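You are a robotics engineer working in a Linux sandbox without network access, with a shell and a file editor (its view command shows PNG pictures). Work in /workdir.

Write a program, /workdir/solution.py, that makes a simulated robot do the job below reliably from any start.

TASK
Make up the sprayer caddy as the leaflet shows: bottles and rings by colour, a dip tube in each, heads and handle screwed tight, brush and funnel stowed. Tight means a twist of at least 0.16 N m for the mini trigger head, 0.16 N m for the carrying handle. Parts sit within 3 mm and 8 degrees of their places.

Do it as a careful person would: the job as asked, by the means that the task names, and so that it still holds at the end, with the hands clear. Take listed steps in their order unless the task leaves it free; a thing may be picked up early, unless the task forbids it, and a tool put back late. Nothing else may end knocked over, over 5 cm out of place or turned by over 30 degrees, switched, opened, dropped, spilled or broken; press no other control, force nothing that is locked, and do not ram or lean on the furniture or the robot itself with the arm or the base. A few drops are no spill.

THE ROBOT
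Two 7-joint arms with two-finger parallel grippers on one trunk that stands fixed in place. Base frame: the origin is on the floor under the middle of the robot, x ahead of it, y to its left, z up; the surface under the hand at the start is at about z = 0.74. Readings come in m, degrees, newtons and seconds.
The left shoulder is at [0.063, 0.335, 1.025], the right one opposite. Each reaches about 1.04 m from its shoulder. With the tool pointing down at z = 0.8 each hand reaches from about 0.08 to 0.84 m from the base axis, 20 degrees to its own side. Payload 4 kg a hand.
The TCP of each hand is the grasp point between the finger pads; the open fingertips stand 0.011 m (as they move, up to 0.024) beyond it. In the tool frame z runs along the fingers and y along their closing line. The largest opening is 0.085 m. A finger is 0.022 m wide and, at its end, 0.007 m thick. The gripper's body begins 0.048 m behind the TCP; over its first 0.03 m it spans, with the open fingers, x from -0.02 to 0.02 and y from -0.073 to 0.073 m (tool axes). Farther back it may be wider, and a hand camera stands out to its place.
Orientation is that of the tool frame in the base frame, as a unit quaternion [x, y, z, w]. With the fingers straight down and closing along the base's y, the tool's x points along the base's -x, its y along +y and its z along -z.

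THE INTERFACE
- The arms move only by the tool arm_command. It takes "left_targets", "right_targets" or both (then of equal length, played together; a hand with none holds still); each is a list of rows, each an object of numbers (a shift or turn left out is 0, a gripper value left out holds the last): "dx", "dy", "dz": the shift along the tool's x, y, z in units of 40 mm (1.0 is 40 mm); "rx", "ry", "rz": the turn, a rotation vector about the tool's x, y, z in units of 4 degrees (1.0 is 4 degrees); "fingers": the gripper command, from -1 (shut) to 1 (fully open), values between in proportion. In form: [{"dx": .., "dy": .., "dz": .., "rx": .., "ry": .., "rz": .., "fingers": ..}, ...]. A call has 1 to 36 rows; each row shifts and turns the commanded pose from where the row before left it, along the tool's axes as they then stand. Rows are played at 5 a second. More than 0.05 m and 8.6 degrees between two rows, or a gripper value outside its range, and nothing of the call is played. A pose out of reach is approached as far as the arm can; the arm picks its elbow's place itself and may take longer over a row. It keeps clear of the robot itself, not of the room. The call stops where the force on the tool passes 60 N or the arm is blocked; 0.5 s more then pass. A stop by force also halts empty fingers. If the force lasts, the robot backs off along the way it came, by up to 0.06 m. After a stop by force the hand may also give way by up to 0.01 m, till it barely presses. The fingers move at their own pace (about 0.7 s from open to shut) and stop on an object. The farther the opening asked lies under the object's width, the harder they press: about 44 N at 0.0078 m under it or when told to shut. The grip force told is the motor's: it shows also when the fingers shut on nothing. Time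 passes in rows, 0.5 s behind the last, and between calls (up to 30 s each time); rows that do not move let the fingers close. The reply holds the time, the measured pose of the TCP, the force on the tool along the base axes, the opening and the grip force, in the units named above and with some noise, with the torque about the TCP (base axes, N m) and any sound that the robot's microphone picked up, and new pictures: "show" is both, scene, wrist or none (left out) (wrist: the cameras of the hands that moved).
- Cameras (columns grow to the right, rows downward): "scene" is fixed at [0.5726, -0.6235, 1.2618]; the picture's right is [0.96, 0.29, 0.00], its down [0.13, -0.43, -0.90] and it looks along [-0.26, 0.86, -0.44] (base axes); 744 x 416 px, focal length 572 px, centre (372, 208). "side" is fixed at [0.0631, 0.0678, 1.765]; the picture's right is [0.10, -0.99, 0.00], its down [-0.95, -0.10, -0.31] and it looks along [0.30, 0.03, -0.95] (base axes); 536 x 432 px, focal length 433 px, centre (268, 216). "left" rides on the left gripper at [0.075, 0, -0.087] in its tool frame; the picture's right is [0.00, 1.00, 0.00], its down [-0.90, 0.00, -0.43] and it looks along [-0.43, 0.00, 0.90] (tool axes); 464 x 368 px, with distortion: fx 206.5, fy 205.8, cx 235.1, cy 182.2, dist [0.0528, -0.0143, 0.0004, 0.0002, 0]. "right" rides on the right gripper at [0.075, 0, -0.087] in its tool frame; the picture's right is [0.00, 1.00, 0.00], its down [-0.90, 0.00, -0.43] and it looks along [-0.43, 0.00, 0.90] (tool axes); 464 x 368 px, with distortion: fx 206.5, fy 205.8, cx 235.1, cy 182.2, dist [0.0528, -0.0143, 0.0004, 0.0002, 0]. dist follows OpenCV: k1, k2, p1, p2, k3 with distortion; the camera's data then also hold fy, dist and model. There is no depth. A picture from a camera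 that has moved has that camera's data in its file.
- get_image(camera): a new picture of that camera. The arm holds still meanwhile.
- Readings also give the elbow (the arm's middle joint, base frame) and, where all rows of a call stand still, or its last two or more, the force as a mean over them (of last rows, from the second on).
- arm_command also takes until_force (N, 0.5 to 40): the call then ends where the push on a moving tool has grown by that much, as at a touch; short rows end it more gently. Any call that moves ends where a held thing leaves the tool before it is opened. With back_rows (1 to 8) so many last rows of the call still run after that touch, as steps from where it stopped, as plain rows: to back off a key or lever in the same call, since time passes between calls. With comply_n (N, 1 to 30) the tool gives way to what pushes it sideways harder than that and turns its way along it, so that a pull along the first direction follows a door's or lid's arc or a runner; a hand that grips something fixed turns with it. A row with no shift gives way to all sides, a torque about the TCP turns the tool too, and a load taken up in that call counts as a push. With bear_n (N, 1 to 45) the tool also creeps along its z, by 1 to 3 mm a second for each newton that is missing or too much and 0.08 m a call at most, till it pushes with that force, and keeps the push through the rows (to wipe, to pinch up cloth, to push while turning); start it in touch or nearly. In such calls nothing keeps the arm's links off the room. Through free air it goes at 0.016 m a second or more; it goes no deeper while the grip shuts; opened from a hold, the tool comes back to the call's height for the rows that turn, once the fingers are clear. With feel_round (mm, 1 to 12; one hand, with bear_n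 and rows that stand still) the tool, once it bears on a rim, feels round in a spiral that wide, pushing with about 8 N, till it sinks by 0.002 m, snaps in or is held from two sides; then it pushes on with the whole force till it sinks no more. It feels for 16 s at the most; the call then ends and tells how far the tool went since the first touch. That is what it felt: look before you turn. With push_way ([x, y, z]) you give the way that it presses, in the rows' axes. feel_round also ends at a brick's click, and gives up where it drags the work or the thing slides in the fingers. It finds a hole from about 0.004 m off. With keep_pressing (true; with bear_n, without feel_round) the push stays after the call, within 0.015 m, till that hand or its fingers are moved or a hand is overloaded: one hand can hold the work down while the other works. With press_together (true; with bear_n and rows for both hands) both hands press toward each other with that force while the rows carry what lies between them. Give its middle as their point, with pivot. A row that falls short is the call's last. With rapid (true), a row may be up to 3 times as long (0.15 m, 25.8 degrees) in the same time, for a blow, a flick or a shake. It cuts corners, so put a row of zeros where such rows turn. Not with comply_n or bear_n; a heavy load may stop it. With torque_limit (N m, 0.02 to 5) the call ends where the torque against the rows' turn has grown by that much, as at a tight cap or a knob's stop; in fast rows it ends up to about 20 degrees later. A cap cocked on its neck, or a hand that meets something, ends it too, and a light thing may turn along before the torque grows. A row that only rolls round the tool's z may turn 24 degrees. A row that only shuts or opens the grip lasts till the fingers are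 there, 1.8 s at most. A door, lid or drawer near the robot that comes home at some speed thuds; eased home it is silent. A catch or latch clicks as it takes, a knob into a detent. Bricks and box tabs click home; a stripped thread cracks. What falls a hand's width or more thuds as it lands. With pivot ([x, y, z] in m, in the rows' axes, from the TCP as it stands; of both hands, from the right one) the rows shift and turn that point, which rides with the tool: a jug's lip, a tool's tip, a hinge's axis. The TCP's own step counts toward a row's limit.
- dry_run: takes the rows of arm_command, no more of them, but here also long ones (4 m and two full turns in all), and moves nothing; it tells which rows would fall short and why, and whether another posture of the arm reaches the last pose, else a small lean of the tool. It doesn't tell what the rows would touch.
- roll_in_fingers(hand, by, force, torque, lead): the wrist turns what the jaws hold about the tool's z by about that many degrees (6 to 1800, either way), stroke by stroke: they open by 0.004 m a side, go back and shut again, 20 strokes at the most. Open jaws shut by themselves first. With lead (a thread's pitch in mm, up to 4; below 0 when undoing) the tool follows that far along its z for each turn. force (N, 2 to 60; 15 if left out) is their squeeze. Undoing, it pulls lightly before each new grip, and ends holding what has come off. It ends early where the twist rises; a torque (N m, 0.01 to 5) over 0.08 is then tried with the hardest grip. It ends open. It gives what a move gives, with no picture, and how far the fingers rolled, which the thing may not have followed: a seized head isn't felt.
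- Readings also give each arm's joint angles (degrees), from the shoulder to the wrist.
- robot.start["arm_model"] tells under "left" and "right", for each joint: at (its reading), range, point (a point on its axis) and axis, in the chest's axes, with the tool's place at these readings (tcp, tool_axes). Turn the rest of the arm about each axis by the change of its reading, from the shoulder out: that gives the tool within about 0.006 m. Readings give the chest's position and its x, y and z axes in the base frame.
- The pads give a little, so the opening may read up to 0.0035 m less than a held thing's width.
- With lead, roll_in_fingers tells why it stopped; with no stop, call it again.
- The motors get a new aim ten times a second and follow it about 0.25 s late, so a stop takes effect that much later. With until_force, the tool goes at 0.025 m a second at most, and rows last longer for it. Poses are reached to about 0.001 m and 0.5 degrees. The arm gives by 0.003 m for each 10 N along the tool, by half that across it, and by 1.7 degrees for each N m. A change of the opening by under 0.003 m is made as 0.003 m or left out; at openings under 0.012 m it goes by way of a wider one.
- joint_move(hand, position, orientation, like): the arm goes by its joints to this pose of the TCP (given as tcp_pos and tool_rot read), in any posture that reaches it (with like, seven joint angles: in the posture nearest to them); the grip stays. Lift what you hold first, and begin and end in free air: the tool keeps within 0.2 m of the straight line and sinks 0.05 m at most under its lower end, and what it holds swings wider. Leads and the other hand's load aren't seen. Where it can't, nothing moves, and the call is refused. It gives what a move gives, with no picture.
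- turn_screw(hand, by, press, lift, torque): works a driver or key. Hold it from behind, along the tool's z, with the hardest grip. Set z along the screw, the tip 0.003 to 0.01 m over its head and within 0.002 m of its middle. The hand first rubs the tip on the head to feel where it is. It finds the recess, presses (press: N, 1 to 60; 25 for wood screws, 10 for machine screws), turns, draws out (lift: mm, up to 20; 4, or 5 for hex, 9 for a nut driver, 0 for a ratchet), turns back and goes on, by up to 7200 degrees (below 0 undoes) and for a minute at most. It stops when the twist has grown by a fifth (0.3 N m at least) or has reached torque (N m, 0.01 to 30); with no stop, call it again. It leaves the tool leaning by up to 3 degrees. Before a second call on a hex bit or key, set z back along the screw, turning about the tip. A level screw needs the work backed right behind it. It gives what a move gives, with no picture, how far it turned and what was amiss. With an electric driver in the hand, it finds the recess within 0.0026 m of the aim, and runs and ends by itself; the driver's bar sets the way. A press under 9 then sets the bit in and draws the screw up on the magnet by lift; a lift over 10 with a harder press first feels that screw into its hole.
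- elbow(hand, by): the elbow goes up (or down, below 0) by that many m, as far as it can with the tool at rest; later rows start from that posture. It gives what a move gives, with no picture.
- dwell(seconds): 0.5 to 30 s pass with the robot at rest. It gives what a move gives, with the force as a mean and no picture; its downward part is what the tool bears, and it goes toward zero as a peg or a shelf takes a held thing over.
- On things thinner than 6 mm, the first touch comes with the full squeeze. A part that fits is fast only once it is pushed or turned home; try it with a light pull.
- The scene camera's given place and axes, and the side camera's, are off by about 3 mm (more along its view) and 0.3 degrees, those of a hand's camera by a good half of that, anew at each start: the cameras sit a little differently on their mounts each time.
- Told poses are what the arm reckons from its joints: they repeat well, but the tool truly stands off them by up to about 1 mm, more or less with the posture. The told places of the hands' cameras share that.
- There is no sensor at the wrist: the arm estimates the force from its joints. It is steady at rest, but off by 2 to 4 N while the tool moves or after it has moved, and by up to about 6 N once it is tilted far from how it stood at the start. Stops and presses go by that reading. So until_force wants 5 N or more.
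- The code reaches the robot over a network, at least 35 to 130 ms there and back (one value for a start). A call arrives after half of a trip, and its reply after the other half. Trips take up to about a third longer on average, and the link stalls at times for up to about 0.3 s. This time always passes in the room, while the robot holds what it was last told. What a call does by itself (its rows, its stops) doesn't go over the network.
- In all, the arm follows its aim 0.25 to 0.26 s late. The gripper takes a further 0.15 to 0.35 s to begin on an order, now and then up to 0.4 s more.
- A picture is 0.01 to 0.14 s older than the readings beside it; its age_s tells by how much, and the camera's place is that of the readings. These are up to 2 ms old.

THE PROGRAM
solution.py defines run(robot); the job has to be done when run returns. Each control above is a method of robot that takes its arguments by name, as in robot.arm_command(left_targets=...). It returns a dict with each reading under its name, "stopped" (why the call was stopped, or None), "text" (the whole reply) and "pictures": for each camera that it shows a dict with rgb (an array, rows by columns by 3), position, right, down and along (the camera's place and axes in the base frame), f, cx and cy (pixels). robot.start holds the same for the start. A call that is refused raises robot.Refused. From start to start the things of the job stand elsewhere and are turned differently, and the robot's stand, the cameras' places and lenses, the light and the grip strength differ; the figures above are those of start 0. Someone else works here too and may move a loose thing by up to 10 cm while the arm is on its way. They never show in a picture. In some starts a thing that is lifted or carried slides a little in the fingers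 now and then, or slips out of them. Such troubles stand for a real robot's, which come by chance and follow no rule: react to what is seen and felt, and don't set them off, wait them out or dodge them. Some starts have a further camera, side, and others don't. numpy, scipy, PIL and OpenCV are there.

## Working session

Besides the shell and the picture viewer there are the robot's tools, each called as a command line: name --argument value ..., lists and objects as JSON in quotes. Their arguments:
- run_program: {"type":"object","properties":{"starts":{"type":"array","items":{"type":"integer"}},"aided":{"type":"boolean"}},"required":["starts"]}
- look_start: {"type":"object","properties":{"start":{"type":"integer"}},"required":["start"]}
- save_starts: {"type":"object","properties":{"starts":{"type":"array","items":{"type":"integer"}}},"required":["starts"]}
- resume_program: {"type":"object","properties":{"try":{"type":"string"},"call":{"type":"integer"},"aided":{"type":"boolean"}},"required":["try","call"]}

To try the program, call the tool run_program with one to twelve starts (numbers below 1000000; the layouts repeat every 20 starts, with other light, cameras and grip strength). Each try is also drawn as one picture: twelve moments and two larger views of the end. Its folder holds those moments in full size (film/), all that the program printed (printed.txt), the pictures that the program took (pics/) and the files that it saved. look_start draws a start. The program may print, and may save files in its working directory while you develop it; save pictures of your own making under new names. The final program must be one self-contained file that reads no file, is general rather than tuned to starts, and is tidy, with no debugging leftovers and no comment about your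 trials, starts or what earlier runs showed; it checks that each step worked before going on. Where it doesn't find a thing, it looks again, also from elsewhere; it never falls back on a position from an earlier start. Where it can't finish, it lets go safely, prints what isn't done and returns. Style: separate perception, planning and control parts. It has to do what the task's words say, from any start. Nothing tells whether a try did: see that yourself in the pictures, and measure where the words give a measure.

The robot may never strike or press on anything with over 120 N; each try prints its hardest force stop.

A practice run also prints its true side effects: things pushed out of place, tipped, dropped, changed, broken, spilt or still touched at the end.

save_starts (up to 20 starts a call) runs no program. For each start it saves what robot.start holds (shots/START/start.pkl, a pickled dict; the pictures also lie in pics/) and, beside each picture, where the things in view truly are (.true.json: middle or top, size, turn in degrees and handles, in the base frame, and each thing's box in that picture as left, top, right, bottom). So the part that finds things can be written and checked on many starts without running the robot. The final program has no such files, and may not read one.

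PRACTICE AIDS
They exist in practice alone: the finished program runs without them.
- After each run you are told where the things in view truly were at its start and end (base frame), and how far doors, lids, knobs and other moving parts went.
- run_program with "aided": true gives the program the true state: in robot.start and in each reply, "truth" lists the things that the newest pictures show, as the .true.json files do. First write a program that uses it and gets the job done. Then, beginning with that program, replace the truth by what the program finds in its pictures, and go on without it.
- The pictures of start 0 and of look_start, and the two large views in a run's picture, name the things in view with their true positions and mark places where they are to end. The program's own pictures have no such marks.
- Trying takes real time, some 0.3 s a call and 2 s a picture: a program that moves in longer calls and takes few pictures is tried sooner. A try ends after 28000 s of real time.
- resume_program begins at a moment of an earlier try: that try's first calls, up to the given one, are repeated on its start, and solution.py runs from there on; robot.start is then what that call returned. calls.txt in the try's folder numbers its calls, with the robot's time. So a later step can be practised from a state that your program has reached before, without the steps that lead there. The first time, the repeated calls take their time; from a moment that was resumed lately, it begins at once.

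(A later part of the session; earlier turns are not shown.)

```bash
cd /workdir; for s in 20 21 22 24 25 26 27 28 29; do echo -n "$s: "; grep " tight " runs/029_start$s/log.txt | awk '{printf "%s ",$9}'; echo; done; head -60 runs/029_start23/log.txt | cut -c1-190
```

```text
20: 721 741 749 741 1085 
21: 753 721 749 756 1083 
22: 721 745 749 761 1081 
24: 749 721 741 721 1081 
25: 749 721 753 717 1084 
26: 745 1023 760 1080 
27: 721 749 721 717 1084 
28: 717 745 738 741 1085 
29: 769 753 741 749 1081 
6s c1 u1    . arm_c r 24  [ 0.56   -0.345   1.4203] F [-0.8, -2.5, 0.6] Mz -0.07 w 0.0852 0.0 q [ 1  0  5 57 -3 73  3]
6s c2 u1    . arm_c l 1  [0.4631 0.365  1.0129] F [0.0, -0.1, -0.6] Mz 0.02 w 0.0852 0.0 q [  43   25   70   97  -24   75 -149]
6s c2 u19 PRINT Trouble: no free route for the left hand.
26s c3 u19    . arm_c l 2  [0.4631 0.365  1.0129] F [0.2, -0.4, -0.3] Mz 0.02 w 0.0852 0.1 q [  43   25   70   97  -24   75 -149]
27s c4 u19    . arm_c r 2  [ 0.5593 -0.3454  1.4205] F [-1.2, -2.1, 0.7] Mz -0.07 w 0.0852 0.0 q [ 1  0  5 57 -3 73  3]
28s c5 u20    . arm_c l 1  [0.4631 0.365  1.0129] F [0.2, -0.3, -0.4] Mz 0.02 w 0.0852 0.1 q [  43   25   70   97  -24   75 -149]
28s c5 u40 PRINT Trouble: no free route for the left hand.
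49s c6 u40    . arm_c l 2  [0.4631 0.365  1.0129] F [-0.1, -0.4, -0.5] Mz 0.05 w 0.0852 0.0 q [  43   25   70   97  -24   75 -149]
50s c7 u40    . arm_c r 2  [ 0.5593 -0.3454  1.4205] F [-1.3, -2.1, 0.7] Mz -0.07 w 0.0852 0.0 q [ 1  0  5 57 -3 73  3]
51s c8 u40    . arm_c l 1  [0.4631 0.365  1.0129] F [0.2, -0.4, -0.6] Mz 0.04 w 0.0852 0.0 q [  43   25   70   97  -24   75 -149]
51s c8 u60 PRINT Trouble: no free route for the left hand.
72s c9 u60    . arm_c l 2  [0.4631 0.365  1.0129] F [0.2, -0.4, -0.4] Mz 0.07 w 0.0852 0.2 q [  43   25   70   97  -24   75 -149]
73s c10 u60    . arm_c r 2  [ 0.5593 -0.3454  1.4205] F [-1.3, -2.0, 0.6] Mz -0.09 w 0.0852 0.1 q [ 1  0  5 57 -3 73  3]
74s c11 u60    . arm_c l 1  [0.4631 0.365  1.0129] F [0.2, -0.5, -0.7] Mz 0.05 w 0.0852 0.1 q [  43   25   70   97  -24   75 -149]
74s c11 u77 PRINT Trouble: no free route for the left hand.
92s c12 u77    . arm_c l 2  [0.4631 0.365  1.0129] F [0.1, -0.4, -0.4] Mz 0.06 w 0.0852 0.1 q [  43   25   70   97  -24   75 -149]
93s c13 u77    . arm_c r 2  [ 0.5593 -0.3454  1.4206] F [-1.3, -1.9, 0.9] Mz -0.1 w 0.0852 0.1 q [ 1  0  5 57 -3 73  3]
94s c14 u77    . arm_c l 1  [0.4631 0.365  1.0129] F [0.0, -0.6, -0.7] Mz 0.05 w 0.0852 0.0 q [  43   25   70   97  -24   75 -149]
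94s c14 u94 PRINT Trouble: no free route for the left hand.
112s c15 u94    . arm_c l 2  [0.4631 0.365  1.0129] F [0.0, -0.5, -0.4] Mz 0.07 w 0.0852 0.1 q [  43   25   70   97  -24   75 -149]
113s c16 u94    . arm_c r 2  [ 0.5593 -0.3454  1.4205] F [-1.2, -1.9, 0.9] Mz -0.09 w 0.0852 0.1 q [ 1  0  5 57 -3 73  3]
113s c17 u94    . arm_c l 1  [0.4631 0.365  1.0129] F [0.4, -0.7, -0.6] Mz 0.07 w 0.0852 0.1 q [  43   25   70   97  -24   75 -149]
113s c17 u111 PRINT Trouble: no free route for the left hand.
132s c18 u111    . arm_c l 2  [0.4631 0.365  1.0129] F [0.1, -0.9, -0.5] Mz 0.07 w 0.0852 0.1 q [  43   25   70   97  -24   75 -149]
133s c19 u111    . arm_c r 2  [ 0.5593 -0.3453  1.4206] F [-1.3, -1.7, 0.8] Mz -0.13 w 0.0852 0.1 q [ 1  0  5 57 -3 73  3]
134s c20 u111    . arm_c l 1  [0.4631 0.365  1.0129] F [0.1, -0.7, -0.4] Mz 0.08 w 0.0852 0.1 q [  43   25   70   97  -24   75 -149]
134s c20 u130 PRINT Trouble: no free route for the left hand.
153s c21 u130    . arm_c l 2  [0.4631 0.365  1.0129] F [0.3, -0.7, -0.4] Mz 0.05 w 0.0852 0.1 q [  43   25   70   97  -24   75 -149]
154s c22 u130    . arm_c r 2  [ 0.5593 -0.3454  1.4205] F [-1.2, -1.7, 1.0] Mz -0.12 w 0.0852 0.0 q [ 1  0  5 57 -3 73  3]
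154s c23 u130    . arm_c l 1  [0.4631 0.365  1.0129] F [0.2, -0.5, -0.4] Mz 0.05 w 0.0852 0.0 q [  43   25   70   97  -24   75 -149]
154s c23 u148 PRINT Trouble: no free route for the left hand.
174s c24 u148    . arm_c l 2  [0.4631 0.365  1.0129] F [-0.1, -0.7, -0.4] Mz 0.04 w 0.0852 0.1 q [  43   25   70   97  -24   75 -149]
175s c25 u148    . arm_c r 2  [ 0.5593 -0.3454  1.4206] F [-1.5, -2.0, 1.1] Mz -0.09 w 0.0852 0.0 q [ 1  0  5 57 -3 73  3]
175s c26 u148    . arm_c l 1  [0.4631 0.365  1.0129] F [-0.1, -0.5, -0.2] Mz 0.05 w 0.0852 0.1 q [  43   25   70   97  -24   75 -149]
175s c26 u166 PRINT Trouble: no free route for the left hand.
194s c27 u166    . arm_c l 2  [0.4631 0.365  1.0129] F [-0.1, -0.8, -0.2] Mz 0.05 w 0.0852 0.0 q [  43   25   70   97  -24   75 -149]
195s c28 u166    . arm_c r 2  [ 0.5593 -0.3454  1.4205] F [-1.3, -2.0, 1.3] Mz -0.09 w 0.0852 0.0 q [ 1  0  5 57 -3 73  3]
196s c29 u166    . arm_c l 1  [0.4631 0.365  1.0129] F [-0.2, -0.8, -0.3] Mz 0.05 w 0.0852 0.0 q [  43   25   70   97  -24   75 -149]
196s c29 u185 PRINT Trouble: no free route for the left hand.
216s c30 u185    . arm_c l 2  [0.4631 0.365  1.0129] F [0.2, -0.6, -0.2] Mz 0.05 w 0.0852 0.0 q [  43   25   70   97  -24   75 -149]
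217s c31 u185    . arm_c r 2  [ 0.5593 -0.3454  1.4205] F [-1.3, -1.8, 1.0] Mz -0.12 w 0.0852 0.1 q [ 1  0  5 57 -3 73  3]
218s c32 u185    . arm_c l 1  [0.4631 0.365  1.0129] F [0.0, -0.7, -0.3] Mz 0.05 w 0.0852 0.0 q [  43   25   70   97  -24   75 -149]
218s c32 u204 PRINT Trouble: no free route for the left hand.
238s c33 u204    . arm_c l 2  [0.4631 0.365  1.0129] F [0.2, -0.6, -0.3] Mz 0.04 w 0.0852 0.0 q [  43   25   70   97  -24   75 -149]
239s c34 u204    . arm_c r 2  [ 0.5593 -0.3454  1.4206] F [-1.2, -1.9, 0.9] Mz -0.1 w 0.0852 0.0 q [ 1  0  5 57 -3 73  3]
240s c35 u204    . arm_c l 1  [0.4631 0.365  1.0129] F [0.2, -0.6, -0.3] Mz 0.05 w 0.0852 0.1 q [  43   25   70   97  -24   75 -149]
240s c35 u222 PRINT Trouble: no free route for the left hand.
258s c36 u222    . arm_c l 2  [0.4631 0.365  1.0129] F [0.0, -0.4, -0.2] Mz 0.04 w 0.0852 0.1 q [  43   25   70   97  -24   75 -149]
259s c37 u222    . arm_c r 2  [ 0.5593 -0.3454  1.4205] F [-1.3, -1.9, 0.8] Mz -0.11 w 0.0852 0.1 q [ 1  0  5 57 -3 73  3]
260s c38 u222    . arm_c l 1  [0.4631 0.365  1.0129] F [0.1, -0.7, -0.4] Mz 0.07 w 0.0852 0.1 q [  43   25   70   97  -24   75 -149]
260s c38 u239 PRINT Trouble: no free route for the left hand.
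279s c39 u239    . arm_c l 2  [0.4631 0.365  1.0129] F [0.1, -0.4, -0.1] Mz 0.06 w 0.0852 0.2 q [  43   25   70   97  -24   75 -149]
280s c40 u239    . arm_c r 2  [ 0.5593 -0.3454  1.4205] F [-1.4, -1.9, 1.0] Mz -0.11 w 0.0852 0.1 q [ 1  0  5 57 -3 73  3]
280s c41 u239    . arm_c l 1  [0.4631 0.365  1.0129] F [0.0, -0.6, -0.2] Mz 0.06 w 0.0852 0.2 q [  43   25   70   97  -24   75 -149]
280s c41 u257 PRINT Trouble: no free route for the left hand.
299s c42 u257    . arm_c l 2  [0.4631 0.365  1.0129] F [0.2, -0.5, -0.2] Mz 0.05 w 0.0852 0.1 q [  43   25   70   97  -24   75 -149]
300s c43 u257    . arm_c r 2  [ 0.5593 -0.3454  1.4205] F [-1.5, -1.7, 1.0] Mz -0.12 w 0.0852 0.1 q [ 1  0  5 57 -3 73  3]
301s c44 u257    . arm_c l 1  [0.4631 0.365  1.0129] F [0.1, -0.6, -0.2] Mz 0.06 w 0.0852 0.1 q [  43   25   70   97  -24   75 -149]
301s c44 u275 PRINT Trouble: no free route for the left hand.
320s c45 u275    . arm_c l 2  [0.4631 0.365  1.0129] F [0.1, -0.3, -0.1] Mz 0.05 w 0.0852 0.1 q [  43   25   70   97  -24   75 -149]
```

```bash
cd /workdir; awk '{t=$1+0} t>=1130 && t<=1236' runs/029_start26/log.txt | grep -v "\. off" | cut -c1-200
```

```text
1131s c675 u77    . arm_c l 15  [ 0.3471 -0.0025  0.8936] F [-0.2, 0.1, 0.9] Mz 0.07 w 0.0325 0.1 q [ 36  29 -18 100  11  53  31]
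1132s c676 u77    . arm_c l 2  [ 0.3468 -0.0022  0.8935] F [0.2, 0.6, 0.2] Mz 0.05 w 0.0325 0.1 q [ 36  29 -18 101  10  52  31]
1132s c677 u77  recheck board True m0.44 s0.73 d[ 0.1 -0.1  0. ] r[-0.  -0.   0.1]  v113 
1132s c677 u77  recheck funnel True m-0.50 s0.00 d[0. 0. 0.] r[0. 0. 0.]  v113 
1132s c677 u77  recheck head True m0.14 s0.74 d[0.1 0.  0. ] r[-0.   0.  -0.1]  v113 ov132
1136s c678 u77    . arm_c l 9 {'until_force': 12.0} [ 0.3495 -0.0756  0.8495] F [-0.1, 1.0, 0.5] Mz 0.3 w 0.0325 0.1 q [ 44  39 -16  92  13  51  25]
1137s c679 u77    . arm_c l 2  [ 0.3493 -0.0754  0.8497] F [0.0, 1.1, 0.4] Mz 0.28 w 0.0325 0.1 q [ 44  39 -16  92  13  51  25]
1137s c680 u77  recheck board True m0.63 s0.76 d[-0.2  0.1  0. ] r[-0.   0.  -0.1]  v114 
1137s c680 u77  recheck funnel True m0.31 s0.99 d[ 1.9 -0.9  0.7] r[-0.  -0.  -1.8]  v114 
1137s c680 u77  recheck head True m0.33 s0.68 d[-0.1  0.   0. ] r[-0. -0. -0.]  v114 ov133
1138s c681 u77    . arm_c l 1 {'until_force': 12.0} [ 0.3483 -0.0763  0.8496] F [0.8, 0.8, 0.2] Mz 0.18 w 0.0325 0.1 q [ 45  39 -16  92  13  52  24]
1141s c682 u77    . arm_c l 10 {'until_force': 7.0} [ 0.3486 -0.0764  0.8043] F [0.1, 1.2, 0.2] Mz 0.11 w 0.0325 0.1 q [ 45  43 -15  94  15  45  24]
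1143s c683 u77    . arm_c l 1  [ 0.3486 -0.0764  0.8044] F [0.0, 1.3, 0.2] Mz 0.09 w 0.0178 42.9 q [ 45  43 -15  94  15  45  24]
1145s c684 u77    . arm_c l 6 {'until_force': 12.0} [ 0.3483 -0.0765  0.8447] F [1.2, 0.4, -0.6] Mz 0.18 w 0.0178 42.9 q [ 44  39 -16  92  14  51  24]
1146s c685 u77    . arm_c l 2  [ 0.3483 -0.0766  0.8443] F [1.3, 0.3, 0.0] Mz 0.18 w 0.0178 42.8 q [ 45  39 -16  92  14  51  24]
1146s c686 u77  load head m0.02 s0.66 d[-0.1 -1.  -0.1] r[-0.2 -0.6 -0.4] [-0.1 -1.  53.3]  v115  px2.0 ov134
1146s c686 u77 FIT head at the blue pocket left tilt 1 w18 at [0.5393 0.1499 0.8953] cost 0.00 open 0.032 rise 0.025
1148s c687 u78    . arm_c l 4  [ 0.3485 -0.0766  0.9649] F [0.0, -0.7, -0.7] Mz 0.07 w 0.0178 42.7 q [ 43  31 -19  82  10  69  27]
1157s c688 u78    . joint l 0  [0.5669 0.0814 0.9635] F [0.9, 2.2, -0.6] Mz 0.24 w 0.0178 42.1 q [  28   39    3   66   -2   76 -138]
1158s c689 u78    . arm_c l 1  [0.5667 0.081  0.9602] F [0.9, 1.6, -0.1] Mz 0.3 w 0.0178 42.6 q [  28   39    3   66   -2   76 -138]
1158s c690 u78    . arm_c l 2  [0.5667 0.081  0.9607] F [0.9, 1.6, -0.2] Mz 0.33 w 0.0178 42.7 q [  28   39    3   66   -2   76 -138]
1158s c691 u78  recheck caddy True m-0.22 s0.67 d[ 0.2 -0.1  0. ] r[-0. -0. -0.]  v116 
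1158s c691 u78  aim [0.5379 0.1478 0.842 ] d[-0.3 -1.7  0. ] r[0. 0. 0.] ov135
1160s c692 u78    . arm_c l 2  [0.5392 0.1472 0.9403] F [0.1, 0.7, -0.6] Mz 0.21 w 0.0178 42.9 q [  22   33    2   82   -1   66 -133]
1161s c693 u78    . arm_c l 2 {'until_force': 12.0} [0.5388 0.1476 0.9218] F [1.0, 0.8, 0.4] Mz 0.21 w 0.0178 43.1 q [  22   34    2   83   -1   63 -133]
1162s c694 u78    . arm_c l 2  [0.5388 0.1477 0.9223] F [0.9, 0.9, 0.4] Mz 0.22 w 0.0178 43.0 q [  22   34    2   83   -1   63 -133]
1162s c695 u78  recheck caddy True m-0.20 s0.70 d[-0.1  0.2  0. ] r[0. 0. 0.]  v117 
1162s c695 u79  load head m-0.29 s0.67 d[-3.3 -1.6  5.1] r[-0.8 -0.2  1.6] [-3.3 -1.6 58.5]  v117 SLID px1.8 ov136
1162s c695 u79  aim [0.538  0.1478 0.842 ] d[-0.1 -1.9  0. ] r[0. 0. 0.] ov137
1164s c696 u79    . arm_c l 1 {'until_force': 12.0} [0.5396 0.1516 0.9254] F [-0.2, 1.3, 0.0] Mz 0.01 w 0.0178 43.3 q [  22   34    2   82   -2   65 -134]
1165s c697 u79    . arm_c l 2  [0.5396 0.1516 0.9254] F [-0.2, 1.4, 0.1] Mz 0.01 w 0.0178 42.3 q [  22   34    2   82   -2   65 -134]
1165s c698 u79  recheck caddy True m-0.23 s0.71 d[ 0.1 -0.1  0. ] r[-0.  0. -0.]  v118 
1165s c698 u79  load head m-0.31 s0.63 d[-0.6 -0.3  0.1] r[-0.3 -0.2  0.1] [-3.9 -1.9 58.6]  v118  px0.9 ov138
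1165s c698 u79  aim [0.5383 0.1495 0.842 ] d[ 0.2 -0.2  0. ] r[0. 0. 0.] ov139
1166s c699 u79    . arm_c l 1 {'until_force': 12.0} [0.5393 0.154  0.9226] F [0.9, 1.3, 0.0] Mz 0.05 w 0.0178 43.2 q [  21   34    2   83   -2   64 -133]
1170s c700 u79    . arm_c l 22 {'until_force': 7.0} [0.5394 0.1547 0.9032] F [0.2, 1.1, -0.1] Mz 0.21 w 0.0178 42.8 q [  21   35    2   85   -2   61 -133] stopped in row 19 (left hand): the force on t
1170s c700 u79  in: head True calls 2 d[-0.3  0.5  2.6] r[-0.1 -0.2  0.2] seat [0.5383 0.1495 0.842 ]
1171s c701 u79    . arm_c l 2  [0.5392 0.1546 0.9032] F [0.1, 1.1, -0.7] Mz 0.2 w 0.0178 42.8 q [  21   35    2   85   -2   61 -133]
1173s c702 u79    . arm_c l 8 {'bear_n': 12, 'torque_limit': 0.35} [0.5443 0.1524 0.9033] F [2.5, 1.7, 11.5] Mz 0.05 w 0.0178 42.7 q [ 16  36  -7  83   5  62 -99]
1173s c702 u79   wind 40.1 twist 0.05 w0.0178
1184s c703 u79    . arm_c l 32 {'bear_n': 12, 'torque_limit': 0.35} [0.5329 0.1483 0.9032] F [-0.7, 1.5, 11.9] Mz 0.18 w 0.0178 42.1 q [-11  47 -58  86  42  69  91]
1184s c703 u79   wind 259.9 twist 0.18 w0.0178
1186s c704 u79    . arm_c l 5 {'bear_n': 12, 'torque_limit': 0.35} [0.5334 0.1503 0.9032] F [-1.1, 1.0, 11.7] Mz 0.04 w 0.0178 42.9 q [-13  49 -63  86  45  71 109]
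1186s c704 u79   wind 280.1 twist 0.04 w0.0178
1187s c705 u79    . arm_c l 1  [0.5329 0.1497 0.9031] F [-0.2, 1.7, 2.9] Mz 0.17 w 0.0178 42.3 q [-12  49 -62  86  45  71 109]
1188s c706 u79    . arm_c l 1  [0.5327 0.1493 0.9008] F [0.7, 1.5, -0.5] Mz 0.13 w 0.0851 0.1 q [-12  50 -62  86  45  71 109]
1189s c707 u79    . arm_c l 1  [0.5377 0.1488 0.8998] F [-0.3, 0.9, 0.7] Mz -0.06 w 0.0851 0.1 q [-11  50 -62  84  45  73 109]
1195s c708 u79    . arm_c l 24  [0.5386 0.1502 0.9037] F [1.4, 1.3, 0.1] Mz 0.21 w 0.0851 0.0 q [ 10  36 -17  85  12  61 -45]
1196s c709 u79    . arm_c l 1  [0.5386 0.1502 0.9037] F [1.2, 1.4, 0.0] Mz 0.18 w 0.0109 0.0 q [ 10  36 -17  85  12  61 -45]
1197s c710 u79    . arm_c l 1  [0.5386 0.1502 0.9037] F [1.3, 1.3, -0.1] Mz 0.17 w 0.0109 0.0 q [ 10  36 -17  85  12  61 -45]
1198s c711 u79    . arm_c l 1  [0.5386 0.1502 0.9037] F [1.3, 1.4, 0.0] Mz 0.19 w 0.0329 0.0 q [ 10  36 -17  85  12  61 -45]
1201s c712 u79    . arm_c l 5 {'until_force': 12.0} [0.5389 0.1504 0.949 ] F [1.1, 1.4, -0.9] Mz 0.06 w 0.0329 0.0 q [ 10  33 -18  80  10  68 -44]
1201s c712 u79 PRINT Trouble: the left hand lost its grip.
1202s c713 u79    . arm_c l 2  [0.5389 0.1504 0.9489] F [1.2, 1.4, -1.0] Mz 0.04 w 0.0329 0.1 q [ 10  34 -18  80  10  68 -44]
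1203s c714 u79    . arm_c r 2  [ 0.5598 -0.345   1.4198] F [-1.4, -0.8, 0.3] Mz -0.04 w 0.0329 0.1 q [ 5  0  8 57 -3 73  3]
1204s c715 u79    . arm_c l 1  [0.5389 0.1504 0.949 ] F [1.3, 1.4, -1.1] Mz 0.05 w 0.0847 0.1 q [ 10  34 -18  80  10  68 -44]
1206s c716 u79    . joint l 0  [0.4697 0.0939 0.9503] F [-0.1, -0.2, -0.8] Mz 0.09 w 0.0847 0.1 q [ 30  27   0  89   0  64 -30]
1207s c717 u79    . arm_c l 2  [0.47  0.094 0.95 ] F [0.0, 0.0, -0.9] Mz 0.11 w 0.0847 0.1 q [ 29  27   0  89   0  64 -30]
1208s c719 u79    . arm_c l 3  [0.5699 0.1544 0.9503] F [0.4, 0.8, -1.1] Mz 0.26 w 0.0847 0.2 q [ 19  35   1  75  -1  70 -18]
1209s c720 u79    . arm_c l 2  [0.5699 0.1543 0.9503] F [0.5, 0.8, -0.5] Mz 0.25 w 0.0847 0.1 q [ 19  35   1  75   0  70 -18]
1210s c722 u80    . arm_c l 3  [0.4689 0.2144 0.9506] F [0.6, 1.2, 0.5] Mz 0.15 w 0.0847 0.1 q [ 16  21   0  99   0  60 -15]
1211s c723 u80    . arm_c l 2  [0.4694 0.214  0.9502] F [1.0, 1.0, 0.2] Mz 0.16 w 0.0847 0.1 q [ 16  21   0  99   0  60 -15]
1211s c724 u80 RETIGHTEN head at the blue pocket
1212s c725 u80    . arm_c l 1  [0.4695 0.214  0.9502] F [1.0, 1.1, 0.2] Mz 0.15 w 0.0847 0.0 q [ 16  21   0  99   0  60 -15]
1214s c726 u80    . arm_c l 3  [0.4646 0.0977 0.9848] F [-0.1, 0.5, -0.6] Mz 0.15 w 0.0847 0.1 q [ 29  24  -2  87   1  69 -31]
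1214s c727 u80    . arm_c l 2  [0.4644 0.098  0.9845] F [0.2, 0.2, -0.5] Mz 0.15 w 0.0847 0.0 q [ 29  24  -2  87   1  68 -30]
1216s c729 u80    . arm_c l 3  [0.5642 0.1587 0.9842] F [-0.2, -0.1, 0.9] Mz 0.16 w 0.0847 0.2 q [ 18  33   0  72   0  75 -19]
1217s c730 u80    . arm_c l 2  [0.5642 0.1586 0.9843] F [0.0, 0.3, 0.7] Mz 0.14 w 0.0847 0.1 q [ 19  33   0  72   0  75 -19]
1218s c732 u80    . arm_c l 3  [0.4635 0.2187 0.9854] F [0.2, 0.5, -1.0] Mz 0.13 w 0.0847 0.0 q [ 15  18   0  96   0  65 -15]
1219s c733 u80    . arm_c l 2  [0.4642 0.2188 0.9851] F [0.0, 0.6, -0.8] Mz 0.09 w 0.0847 0.1 q [ 15  18   0  96   0  66 -15]
1219s c734 u80  recheck caddy True m-0.15 s0.72 d[1.7 0.8 0. ] r[ 0. -0. -0.]  v124 
1219s c734 u81  inspect head at the blue pocket False m-0.61 s0.36 d[-2.  -2.3 -1.7] r[  0.6   0.4 -23.8]  v124 ov140
1219s c734 u81 PRINT Trouble: the head at the blue pocket does not sit as it should.
1222s c735 u81    . arm_c l 2  [0.4642 0.2188 0.9851] F [0.0, 0.6, -0.7] Mz 0.09 w 0.0847 0.0 q [ 15  18   0  96   0  66 -15]
1222s c736 u81    . arm_c r 2  [ 0.5599 -0.3448  1.4198] F [-2.0, -0.2, -0.9] Mz -0.06 w 0.0329 0.1 q [ 5  0  8 57 -3 73  3]
1223s c737 u81    . arm_c l 1  [0.4642 0.2188 0.9851] F [0.0, 0.6, -0.7] Mz 0.09 w 0.0847 0.0 q [ 15  18   0  96   0  66 -15]
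1225s c738 u81    . arm_c l 4  [0.4603 0.0878 0.9496] F [0.8, 1.0, 0.0] Mz 0.13 w 0.0847 0.1 q [ 29  27  -3  90   2  64 -33]
1226s c739 u81    . arm_c l 2  [0.4604 0.0882 0.9494] F [0.7, 0.7, -0.2] Mz 0.11 w 0.0847 0.1 q [ 29  27  -3  90   1  64 -32]
1227s c741 u81    . arm_c l 3  [0.5609 0.1486 0.9498] F [0.8, 0.6, -2.0] Mz 0.1 w 0.0847 0.0 q [ 19  35  -1  76   1  70 -20]
1228s c742 u81    . arm_c l 2  [0.5609 0.1488 0.9499] F [0.6, 1.3, -2.7] Mz 0.16 w 0.0847 0.0 q [ 19  35  -1  76   1  69 -21]
1229s c744 u81    . arm_c l 3  [0.4606 0.2091 0.9494] F [1.9, 0.3, -0.8] Mz -0.01 w 0.0847 0.1 q [ 15  20  -2 100   1  59 -17]
1230s c745 u81    . arm_c l 2  [0.4605 0.2087 0.9495] F [1.0, 0.5, -0.9] Mz 0.14 w 0.0847 0.0 q [ 16  20  -2 100   1  59 -17]
1230s c746 u83 search head m-0.38 s0.79 True [0.5226 0.1506 0.7663] tilt 96  ov141
1230s c746 u83 HUNT head None 0
1230s c746 u84 PRINT Trouble: no way to take and fit the head at the blue pocket.
1234s c747 u84    . arm_c l 2  [0.4605 0.2087 0.9494] F [0.9, 0.6, -1.0] Mz 0.13 w 0.0847 0.0 q [ 16  20  -2 100   1  59 -17]
1235s c748 u84    . arm_c r 2  [ 0.5598 -0.3449  1.4198] F [-2.4, -2.0, -0.3] Mz 0.3 w 0.0329 0.1 q [ 5  0  8 57 -3 73  3]
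1235s c748 u86 PRINT Trouble: no way to take and fit the head at the blue pocket.
```

```bash
cd /workdir; ls; wc -l src/*.py; cat dev/cfg.py; cat src/e1_space.py
```

```text
dev
pics
runs
shots
solution.py
src
start0
v
   103 src/a_geometry.py
   180 src/b1_solids.py
   254 src/b2_parts.py
   285 src/c1_vision.py
   299 src/c2_find.py
   268 src/c3_scene.py
   103 src/d_arm.py
   196 src/e1_space.py
    91 src/e2_grasps.py
   298 src/e3_plan.py
   110 src/f1_body.py
   122 src/f2_moves.py
   358 src/f3_skills.py
   200 src/g_job.py
  2867 total
RESUME=None; MAXT=30; ONLY=lambda x: True
# ======================================================================================
# Planning: free space and routes through it
# ======================================================================================

HANDS = ("left", "right")
OTHER = dict(left="right", right="left")
FAR = 0.02              # more room than this makes no difference
FACING = turn(Z, 180) @ DOWN     # fingers down, with the last joint in the middle of its range
PARKED = {hand: pose([0.56, y, 1.42], turn(Y, -50) @ FACING) for hand, y in dict(left=0.345, right=-0.345).items()}
OPEN_AIR = TABLE + 0.125         # nothing loose stands higher than this, apart from the caddy's own parts


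def whole_hand(opening):
    return hand_shape(round(opening, 3))


def advanced(T, distance):
    """The tool pose moved along its own fingers."""
    return shifted(T, distance * T[:3, 2])


def line(A, B, step=0.045, degrees=7.5):
    """Poses from just after A up to B, no farther apart than the given steps."""
    count = int(max(1, np.ceil(gap(A, B) / step), np.ceil(turn_between(A, B) / degrees)))
    return [blend(A, B, (k + 1) / count) for k in range(count)]


def sideways(A, B):
    """How far a hand's outer parts swing between two poses, not counting straight up and down."""
    return np.linalg.norm(A[:2, 3] - B[:2, 3]) + 0.1 * np.radians(turn_between(A, B)) + 0.1 * abs(A[2, 3] - B[2, 3])


def separation(shape, T, things, limit=FAR):
    """How near a shape comes to the things; negative where it enters one."""
    if things:
        back = invert(T)
        distances = shape.distance(carry(back, [thing.centre for thing in things]))
        for distance, thing in zip(distances, things):
            if distance < thing.shape.radius + limit and limit > -2 * MM:
                relative = back @ thing.pose
                limit = shape.nearest(carry(relative, thing.shape.probes), limit)
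                limit = thing.shape.nearest(carry(invert(relative), shape.probes), limit)
    return limit


@dataclass
class Posture:
    """How an arm stands, and what its hand holds."""
    joints: np.ndarray
    tool: np.ndarray
    opening: float
    load: Thing = None

    def bodies(self):
        """The hand and its load as things in the base frame."""
        hand = Thing("gripper", whole_hand(self.opening), self.tool)
        return [hand] + ([self.load.at(self.tool @ self.load.pose)] if self.load else [])

    def lowest(self, tool):
        """The height of the lowest point of hand and load at a tool pose."""
        bodies = replace(self, tool=tool).bodies()
        return min(carry(body.pose, body.shape.corners)[:, 2].min() for body in bodies)


class Space:
    """The room as one arm meets it: table, wall, the robot's stand, things and the other arm."""

    STAND = 0.13        # the hands stay ahead of this x

    def __init__(self, arm, things, bench, other_balls):
        self.arm, self.things, self.bench, self.balls = arm, list(things), bench, other_balls

    def bounds(self, shape, poses):
        """For each pose, the room to the table, the wall and the stand."""
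        corners = shape.corners @ poses[..., :3, :3].swapaxes(-1, -2) + poses[..., None, :3, 3]
        low, high = [self.STAND, -np.inf, TABLE - 1.5 * MM], [np.inf, self.bench.wall - 4 * MM, np.inf]
        return np.minimum(corners - low, high - corners).min(axis=(-1, -2))

    def room(self, shape, T, also=()):
        to_arm = shape.distance(carry(invert(T), self.balls)).min() - Arm.GIRTH
        return separation(shape, T, self.things + list(also), min(FAR, self.bounds(shape, T), to_arm))

    def elbow_room(self, q):
        """For each posture, how near the arm's links come to anything."""
        balls = self.arm.balls(q)
        room = np.minimum(self.bench.wall - balls[..., 1], balls[..., 2] - TABLE)
        room = np.minimum(room, np.linalg.norm(balls[:, :, None] - self.balls, axis=3).min(axis=2) - Arm.GIRTH)
        for thing in self.things:
            near = np.linalg.norm(balls - thing.centre, axis=2) < thing.shape.radius + Arm.GIRTH + FAR
            room[near] = np.minimum(room[near], thing.shape.distance(carry(invert(thing.pose), balls[near])))
        return room.min(axis=1) - Arm.GIRTH

    def carrying(self, T, opening, load):
        """The room round a hand and its load."""
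        room = self.room(whole_hand(opening), T)
        return min(room, self.room(load.shape, T @ load.pose)) if load else room


@dataclass
class Leg:
    """A stretch of a route: tool poses to be passed in rows or, with joints, one move by the joints."""
    poses: list
    joints: np.ndarray = None


class Router:
    """Finds a way for a hand, with what it holds, from where it is to a goal."""

    MARGIN = 0.015

    def __init__(self, space, start, goal):
        self.space, self.arm, self.start, self.goal = space, space.arm, start, goal
        self.keep_over_table = start.load is not None       # so that a load that slips does not fall to the floor
        self.relaxed = self.arm.solve(goal)[0][0]
        self.ends = [(T, self._room(T)) for T in (start.tool, goal)]
        self.least_elbow_room = min(0.012, space.elbow_room([start.joints, self.relaxed]).min() - 2 * MM)
        self.least_margin = min(0, self.arm.margin(start.joints) - 1)

    def _room(self, T):
        return self.space.carrying(T, self.start.opening, self.start.load)

    def _clear(self, poses, postures):
        if (postures is None or self.arm.margin(postures).min() < self.least_margin
                or self.space.elbow_room(postures).min() < self.least_elbow_room):
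            return False
        for T in poses[::2] + poses[1::2]:
            needed = min([self.MARGIN] + [0.7 * room - 1.5 * MM + 0.15 * sideways(T, end) for end, room in self.ends])
            if self._room(T) < needed:
                return False
        return True

    def _over_table(self, poses):
        if not self.keep_over_table:
            return True
        xs = [carry(T, self.start.load.centre)[0] for T in poses]
        return min(xs) > min(self.space.bench.bears_from + 0.07, xs[0], xs[-1]) - 0.015

    def _by_rows(self, q, A, B):
        poses = line(A, B, 0.015, 6)
        postures = self.arm.follow(q, poses)
        return (Leg(line(A, B)), postures[-1]) if self._clear(poses, postures) else None

    def _by_joints(self, q, A, B):
        (end,), (margin,) = self.arm.solve(B)
        postures = np.linspace(q, end, 3 + int(max(np.abs(end - q).max() / 5, gap(A, B) / 0.02)))[1:]
        poses = list(self.arm.forward(postures)[0])
        sinks = min(T[2, 3] for T in poses) < min(A[2, 3], B[2, 3]) - 0.04
        if margin < 0 or sinks or not self._over_table([A, *poses]) or not self._clear(poses, postures):
            return None
        return Leg(poses[:-1] + [B], end), end

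    def _through(self, waypoints):
        """Straight up, across and straight down; the crossing goes by the joints where rows would twist the arm."""
        legs, q, stops = [], self.start.joints, [self.start.tool, *waypoints, self.goal]
        for k, (A, B) in enumerate(zip(stops, stops[1:])):
            crossing = 0 < k < len(stops) - 2
            if gap(A, B) < 1e-6 and turn_between(A, B) < 1e-3 and not crossing:
                continue
            found = self._by_rows(q, A, B)
            if crossing and (found is None or np.abs(found[1] - self.arm.solve(B)[0][0]).max() > 22):
                found = self._by_joints(q, A, B) if min(self._room(A), self._room(B)) >= self.MARGIN else None
            if found is None:
                return None
            legs.append(found[0])
            q = found[1]
        return legs

    def _raised(self, T, height):
        """The pose lifted until hand and load are above the height, and drawn in if that is out of reach."""
        rise = max(0.0, height - self.start.lowest(T))
        inward = unit(([0.42, self.arm.shoulder[1] / 2, 0] - T[:3, 3]) * [1, 1, 0])
        options = np.array([shifted(T, rise * Z + pull * inward) for pull in (0, 0.03, 0.06, 0.1, 0.15)])
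        good = (self.arm.solve(options)[1] > 2) & (self.space.bounds(whole_hand(self.start.opening), options) > self.MARGIN)
        return options[np.argmax(good)]

    def find(self):
        """The legs of a route, or None."""
        A, B = self.start.tool, self.goal
        for height in (0.0, 0.87, 0.91, 0.95, 1.0):
            legs = self._through([self._raised(A, height), self._raised(B, height)] if height else [A, B])
            if legs:
                return legs
        random = np.random.default_rng(0)
        for _ in range(24):
            height = random.uniform(0.88, 1.02)
            ends = self._raised(A, height), self._raised(B, height)
            share = random.uniform(0, 1)
            halfway = self.arm.forward((1 - share) * self.start.joints + share * self.relaxed)[0][0]
            place = [0.42, self.arm.shoulder[1] / 2, 1.08] + random.uniform(-1, 1, 3) * [0.08, 0.12, 0.06]
            legs = self._through([ends[0], pose(place, halfway[:3, :3]), ends[1]])
            if legs:
                return legs
        if self.keep_over_table:
            self.keep_over_table = False
            return self.find()
        return None
```

```bash
cd /workdir; cat src/f1_body.py src/f2_moves.py
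```

```text
# ======================================================================================
# Control: the robot's calls
# ======================================================================================

class Trouble(Exception):
    """A step did not go as planned."""


class Body:
    """The robot's arms, grippers and cameras, with their latest readings."""

    ROW = dict(dx=0.04, dy=0.04, dz=0.04, rx=4.0, ry=4.0, rz=4.0)     # the units of a row
    GIVE = 0.33 * MM                                                   # of the arm along the tool, for each newton

    def __init__(self, robot):
        self.robot, self.readings = robot, robot.start
        self.arms = {hand: Arm(robot.start["arm_model"][hand], robot.start) for hand in HANDS}
        self.mounts = {hand: np.eye(4) for hand in HANDS}
        self.aims = {hand: self.tool(hand) for hand in HANDS}
        self.table_colours = {}

    def tool(self, hand):
        return pose(self.readings[f"{hand}_tcp_pos"], Rotation.from_quat(self.readings[f"{hand}_tool_rot"]).as_matrix())

    def joints(self, hand):
        return np.array(self.readings[f"{hand}_joint angles"])

    def opening(self, hand):
        return min(self.readings[f"{hand}_opening"], WIDEST)

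    def twist(self, hand):
        """The torque that works against a tightening turn."""
        return self.readings[f"{hand}_torque"][2]

    def push(self, hand):
        return self.readings[f"{hand}_force"][2]

    def holds(self, hand):
        return self.readings[f"{hand}_grasp_force"] > 6 and self.opening(hand) > 0.7 * MM

    def command(self, hand, rows, **options):
        """Plays rows of any number; False if something stopped them."""
        for first in range(0, len(rows), 36):
            self.readings = self.robot.arm_command(**{f"{hand}_targets": rows[first:first + 36]}, **options)
            if self.readings["stopped"]:
                return False
        return True

    def track(self, hand, goal, pressing=False):
        """Keeps track of the commanded pose, from which the next rows count. The arm stands a little off it."""
        tool = self.tool(hand)
        if pressing:
            self.aims[hand] = pose([*goal[:2, 3], tool[2, 3] - self.GIVE * self.push(hand)],
                                   turn(Z, heading(tool[:3, 0]) - heading(goal[:3, 0])) @ goal[:3, :3])
        elif self.readings["stopped"] or gap(goal, tool) > 1.5 * MM or turn_between(goal, tool) > 1:
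            self.aims[hand] = tool
        else:
            self.aims[hand] = blend(goal, tool, 0.3)

    def play(self, hand, poses, still=0, **options):
        """Moves the tool through poses, one row each, and then waits for some rows."""
        rows, poses = [], [self.aims[hand], *poses]
        for A, B in zip(poses, poses[1:]):
            step = invert(A) @ B
            amounts = [*step[:3, 3], *np.degrees(rotation_vector(step[:3, :3]))]
            rows.append({name: float(amount / size) for (name, size), amount in zip(self.ROW.items(), amounts)})
        arrived = self.command(hand, rows + [dict(dx=0.0)] * still, **options)
        self.track(hand, poses[-1], "bear_n" in options)
        return arrived

    def move(self, hand, *stops, step=0.045, **options):
        """Moves the tool in straight lines through the stops."""
        poses = [T for A, B in zip([self.aims[hand], *stops], stops) for T in line(A, B, step)]
        return self.play(hand, poses, **options)

    def move_joints(self, hand, leg):
        goal = leg.poses[-1]
        try:
            self.readings = self.robot.joint_move(hand=hand, position=goal[:3, 3].tolist(), like=leg.joints.tolist(),
                                                  orientation=Rotation.from_matrix(goal[:3, :3]).as_quat().tolist())
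        except self.robot.Refused:
            return self.move(hand, *leg.poses)
        self.track(hand, goal)
        return not self.readings["stopped"]

    def grip(self, hand, opening):
        self.command(hand, [dict(fingers=float(np.clip(2 * opening / WIDEST - 1, -1, 1)))])

    def rest(self, hand):
        self.play(hand, [], still=2)

    def relax(self, hand):
        """Ends a push or a twist."""
        self.move(hand, self.tool(hand))

    def view(self, camera, picture):
        view = View(picture, self.mounts.get(camera, np.eye(4)), camera if camera in HANDS else None,
                    {hand: self.tool(hand) for hand in HANDS}, {hand: self.opening(hand) for hand in HANDS},
                    self.table_colours.get(camera))
        self.table_colours[camera] = view.table_colour
        return view

    def look(self, camera):
        return self.view(camera, self.robot.get_image(camera=camera)["pictures"][camera])

    def calibrate(self, hand, views):
        """Corrects the hand camera's place, also in the views that are given."""
        error = mount_error(views)
        self.mounts[hand] = self.mounts[hand] @ error
        return error
# ======================================================================================
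# Control: getting about and looking round
# ======================================================================================

GUARD = 12.0        # the push, in newtons, at which a move among the things gives up
PITCHED = turn(Y, -25) @ FACING         # the hand's camera looks straight down


class Pilot:
    """Moves the hands along planned routes and takes the pictures that the scene needs."""

    def __init__(self, body, scene):
        self.body, self.scene = body, scene

    def posture(self, hand):
        return Posture(self.body.joints(hand), self.body.tool(hand), self.body.opening(hand), self.scene.load(hand))

    def space(self, hand):
        arm, other = self.body.arms[OTHER[hand]], self.posture(OTHER[hand])
        return Space(self.body.arms[hand], self.scene.resting + other.bodies(), self.scene.bench,
                     np.vstack([arm.balls(other.joints)[0], arm.trunk]))

    def check_load(self, hand):
        part = self.scene.load(hand)
        if part and not self.body.holds(hand):
            raise Trouble(f"the {part.name} slipped out of the {hand} hand")

    def creep(self, hand, *stops, still=0):
        """A straight move that gives up at a touch."""
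        arrived = self.body.move(hand, *stops, step=0.01, still=still, until_force=GUARD)
        self.check_load(hand)
        if not arrived:
            raise Trouble(f"the {hand} hand met something on its way")

    def route(self, hand, goal):
        return Router(self.space(hand), self.posture(hand), goal).find()

    def follow(self, hand, legs):
        posture = self.posture(hand)
        for leg in legs:
            start, end = self.body.tool(hand), leg.poses[-1]
            if leg.joints is not None:
                arrived = self.body.move_joints(hand, leg)
            elif posture.lowest(end) < min(OPEN_AIR, posture.lowest(start) + 0.02):
                arrived = self.body.move(hand, end, step=0.01, until_force=GUARD)
            else:
                arrived = self.body.move(hand, end, step=0.03 if posture.lowest(start) < OPEN_AIR else 0.045)
            self.check_load(hand)
            if not arrived or gap(self.body.tool(hand), end) > 0.01:
                raise Trouble(f"the {hand} hand was held up on its way")

    def travel(self, hand, goal):
        legs = self.route(hand, goal)
        if legs is None and self.posture(hand).lowest(self.body.tool(hand)) < OPEN_AIR:
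            self.creep(hand, shifted(self.body.tool(hand), 0.04 * Z))
            legs = self.route(hand, goal)
        if legs is None:
            raise Trouble(f"no free route for the {hand} hand")
        self.follow(hand, legs)

    def park(self, hand):
        if gap(self.body.tool(hand), PARKED[hand]) > 0.01:
            self.travel(hand, PARKED[hand])

    def look(self, hand):
        self.body.rest(hand)
        self.check_load(hand)
        return self.body.look(hand)

    def reach_any(self, hand, tools):
        """Moves the hand to the first of the tool poses that it can get to; False if there is none."""
        space, posture = self.space(hand), self.posture(hand)
        q, margins = self.body.arms[hand].solve(tools)
        for T, usable in zip(tools, (margins > 2) & (space.elbow_room(q) > 0.012)):
            if usable and space.carrying(T, posture.opening, posture.load) > Router.MARGIN:
                legs = self.route(hand, T)
                if legs is not None:
                    self.follow(hand, legs)
                    return True
        return False

    def look_from(self, hand, tools):
        return self.look(hand) if self.reach_any(hand, tools) else None

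    def overlook(self, hand, tool, point):
        """Views (one or none) from straight above a point, with the hand turned as it will be for its work there."""
        aside = (point - carry(tool, CAMERA[:3, 3])) * [1, 1, 0]
        rise = max(0.02, OPEN_AIR + 0.005 - self.posture(hand).lowest(tool))
        view = self.look_from(hand, [shifted(tool, share * aside + (rise + more) * Z)
                                     for share in (1, 0.6, 0) for more in (0, 0.03, 0.06)])
        return [view] if view else []

    def scan(self, hand, stations):
        """Views from those of the stations (x, y, z, rotation) that the hand can get to, or near to."""
        views = []
        for *place, rotation in stations:
            inward = unit([0.45 - place[0], self.body.arms[hand].shoulder[1] / 2 - place[1], 0])
            views.append(self.look_from(hand, [pose(place + pull * inward + rise * Z, rotation)
                                               for pull in (0, 0.04, 0.08) for rise in (0, 0.03, 0.06)]))
        return [view for view in views if view]

    def scan_table(self):
        """Views of the whole table from both hands, which also calibrate their cameras."""
        left = min(0.33, self.scene.bench.wall - 0.1)
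        stations = dict(left=[(0.375, left, 1.02, FACING), (0.49, left, 1.0, PITCHED), (0.49, 0.18, 1.0, PITCHED), (0.375, 0.18, 1.02, FACING)],
                        right=[(0.375, -0.22, 1.02, FACING), (0.51, -0.22, 1.0, PITCHED), (0.51, -0.02, 1.0, PITCHED), (0.375, -0.02, 1.02, FACING)])
        views = []
        for hand in HANDS:
            self.park(OTHER[hand])
            if not self.scene.load(hand):
                self.body.grip(hand, WIDEST)
            views += self.scan(hand, stations[hand])
        return views

    def scan_round(self, point, height=0.95):
        """Views of the table round a point from the nearer hand, or the one that is empty."""
        hand = min(HANDS, key=lambda hand: abs(self.body.arms[hand].shoulder[1] - point[1]) + 0.3 * bool(self.scene.load(hand)))
        self.park(OTHER[hand])
        if not self.scene.load(hand):
            self.body.grip(hand, WIDEST)
        x, y = np.clip(point[:2], [0.3, -0.25], [0.62, self.scene.bench.wall - 0.12])
        return self.scan(hand, [(x + dx, y + dy, height, FACING) for dx, dy in ((-0.07, -0.06), (0.03, 0.0), (-0.07, 0.06))])
```

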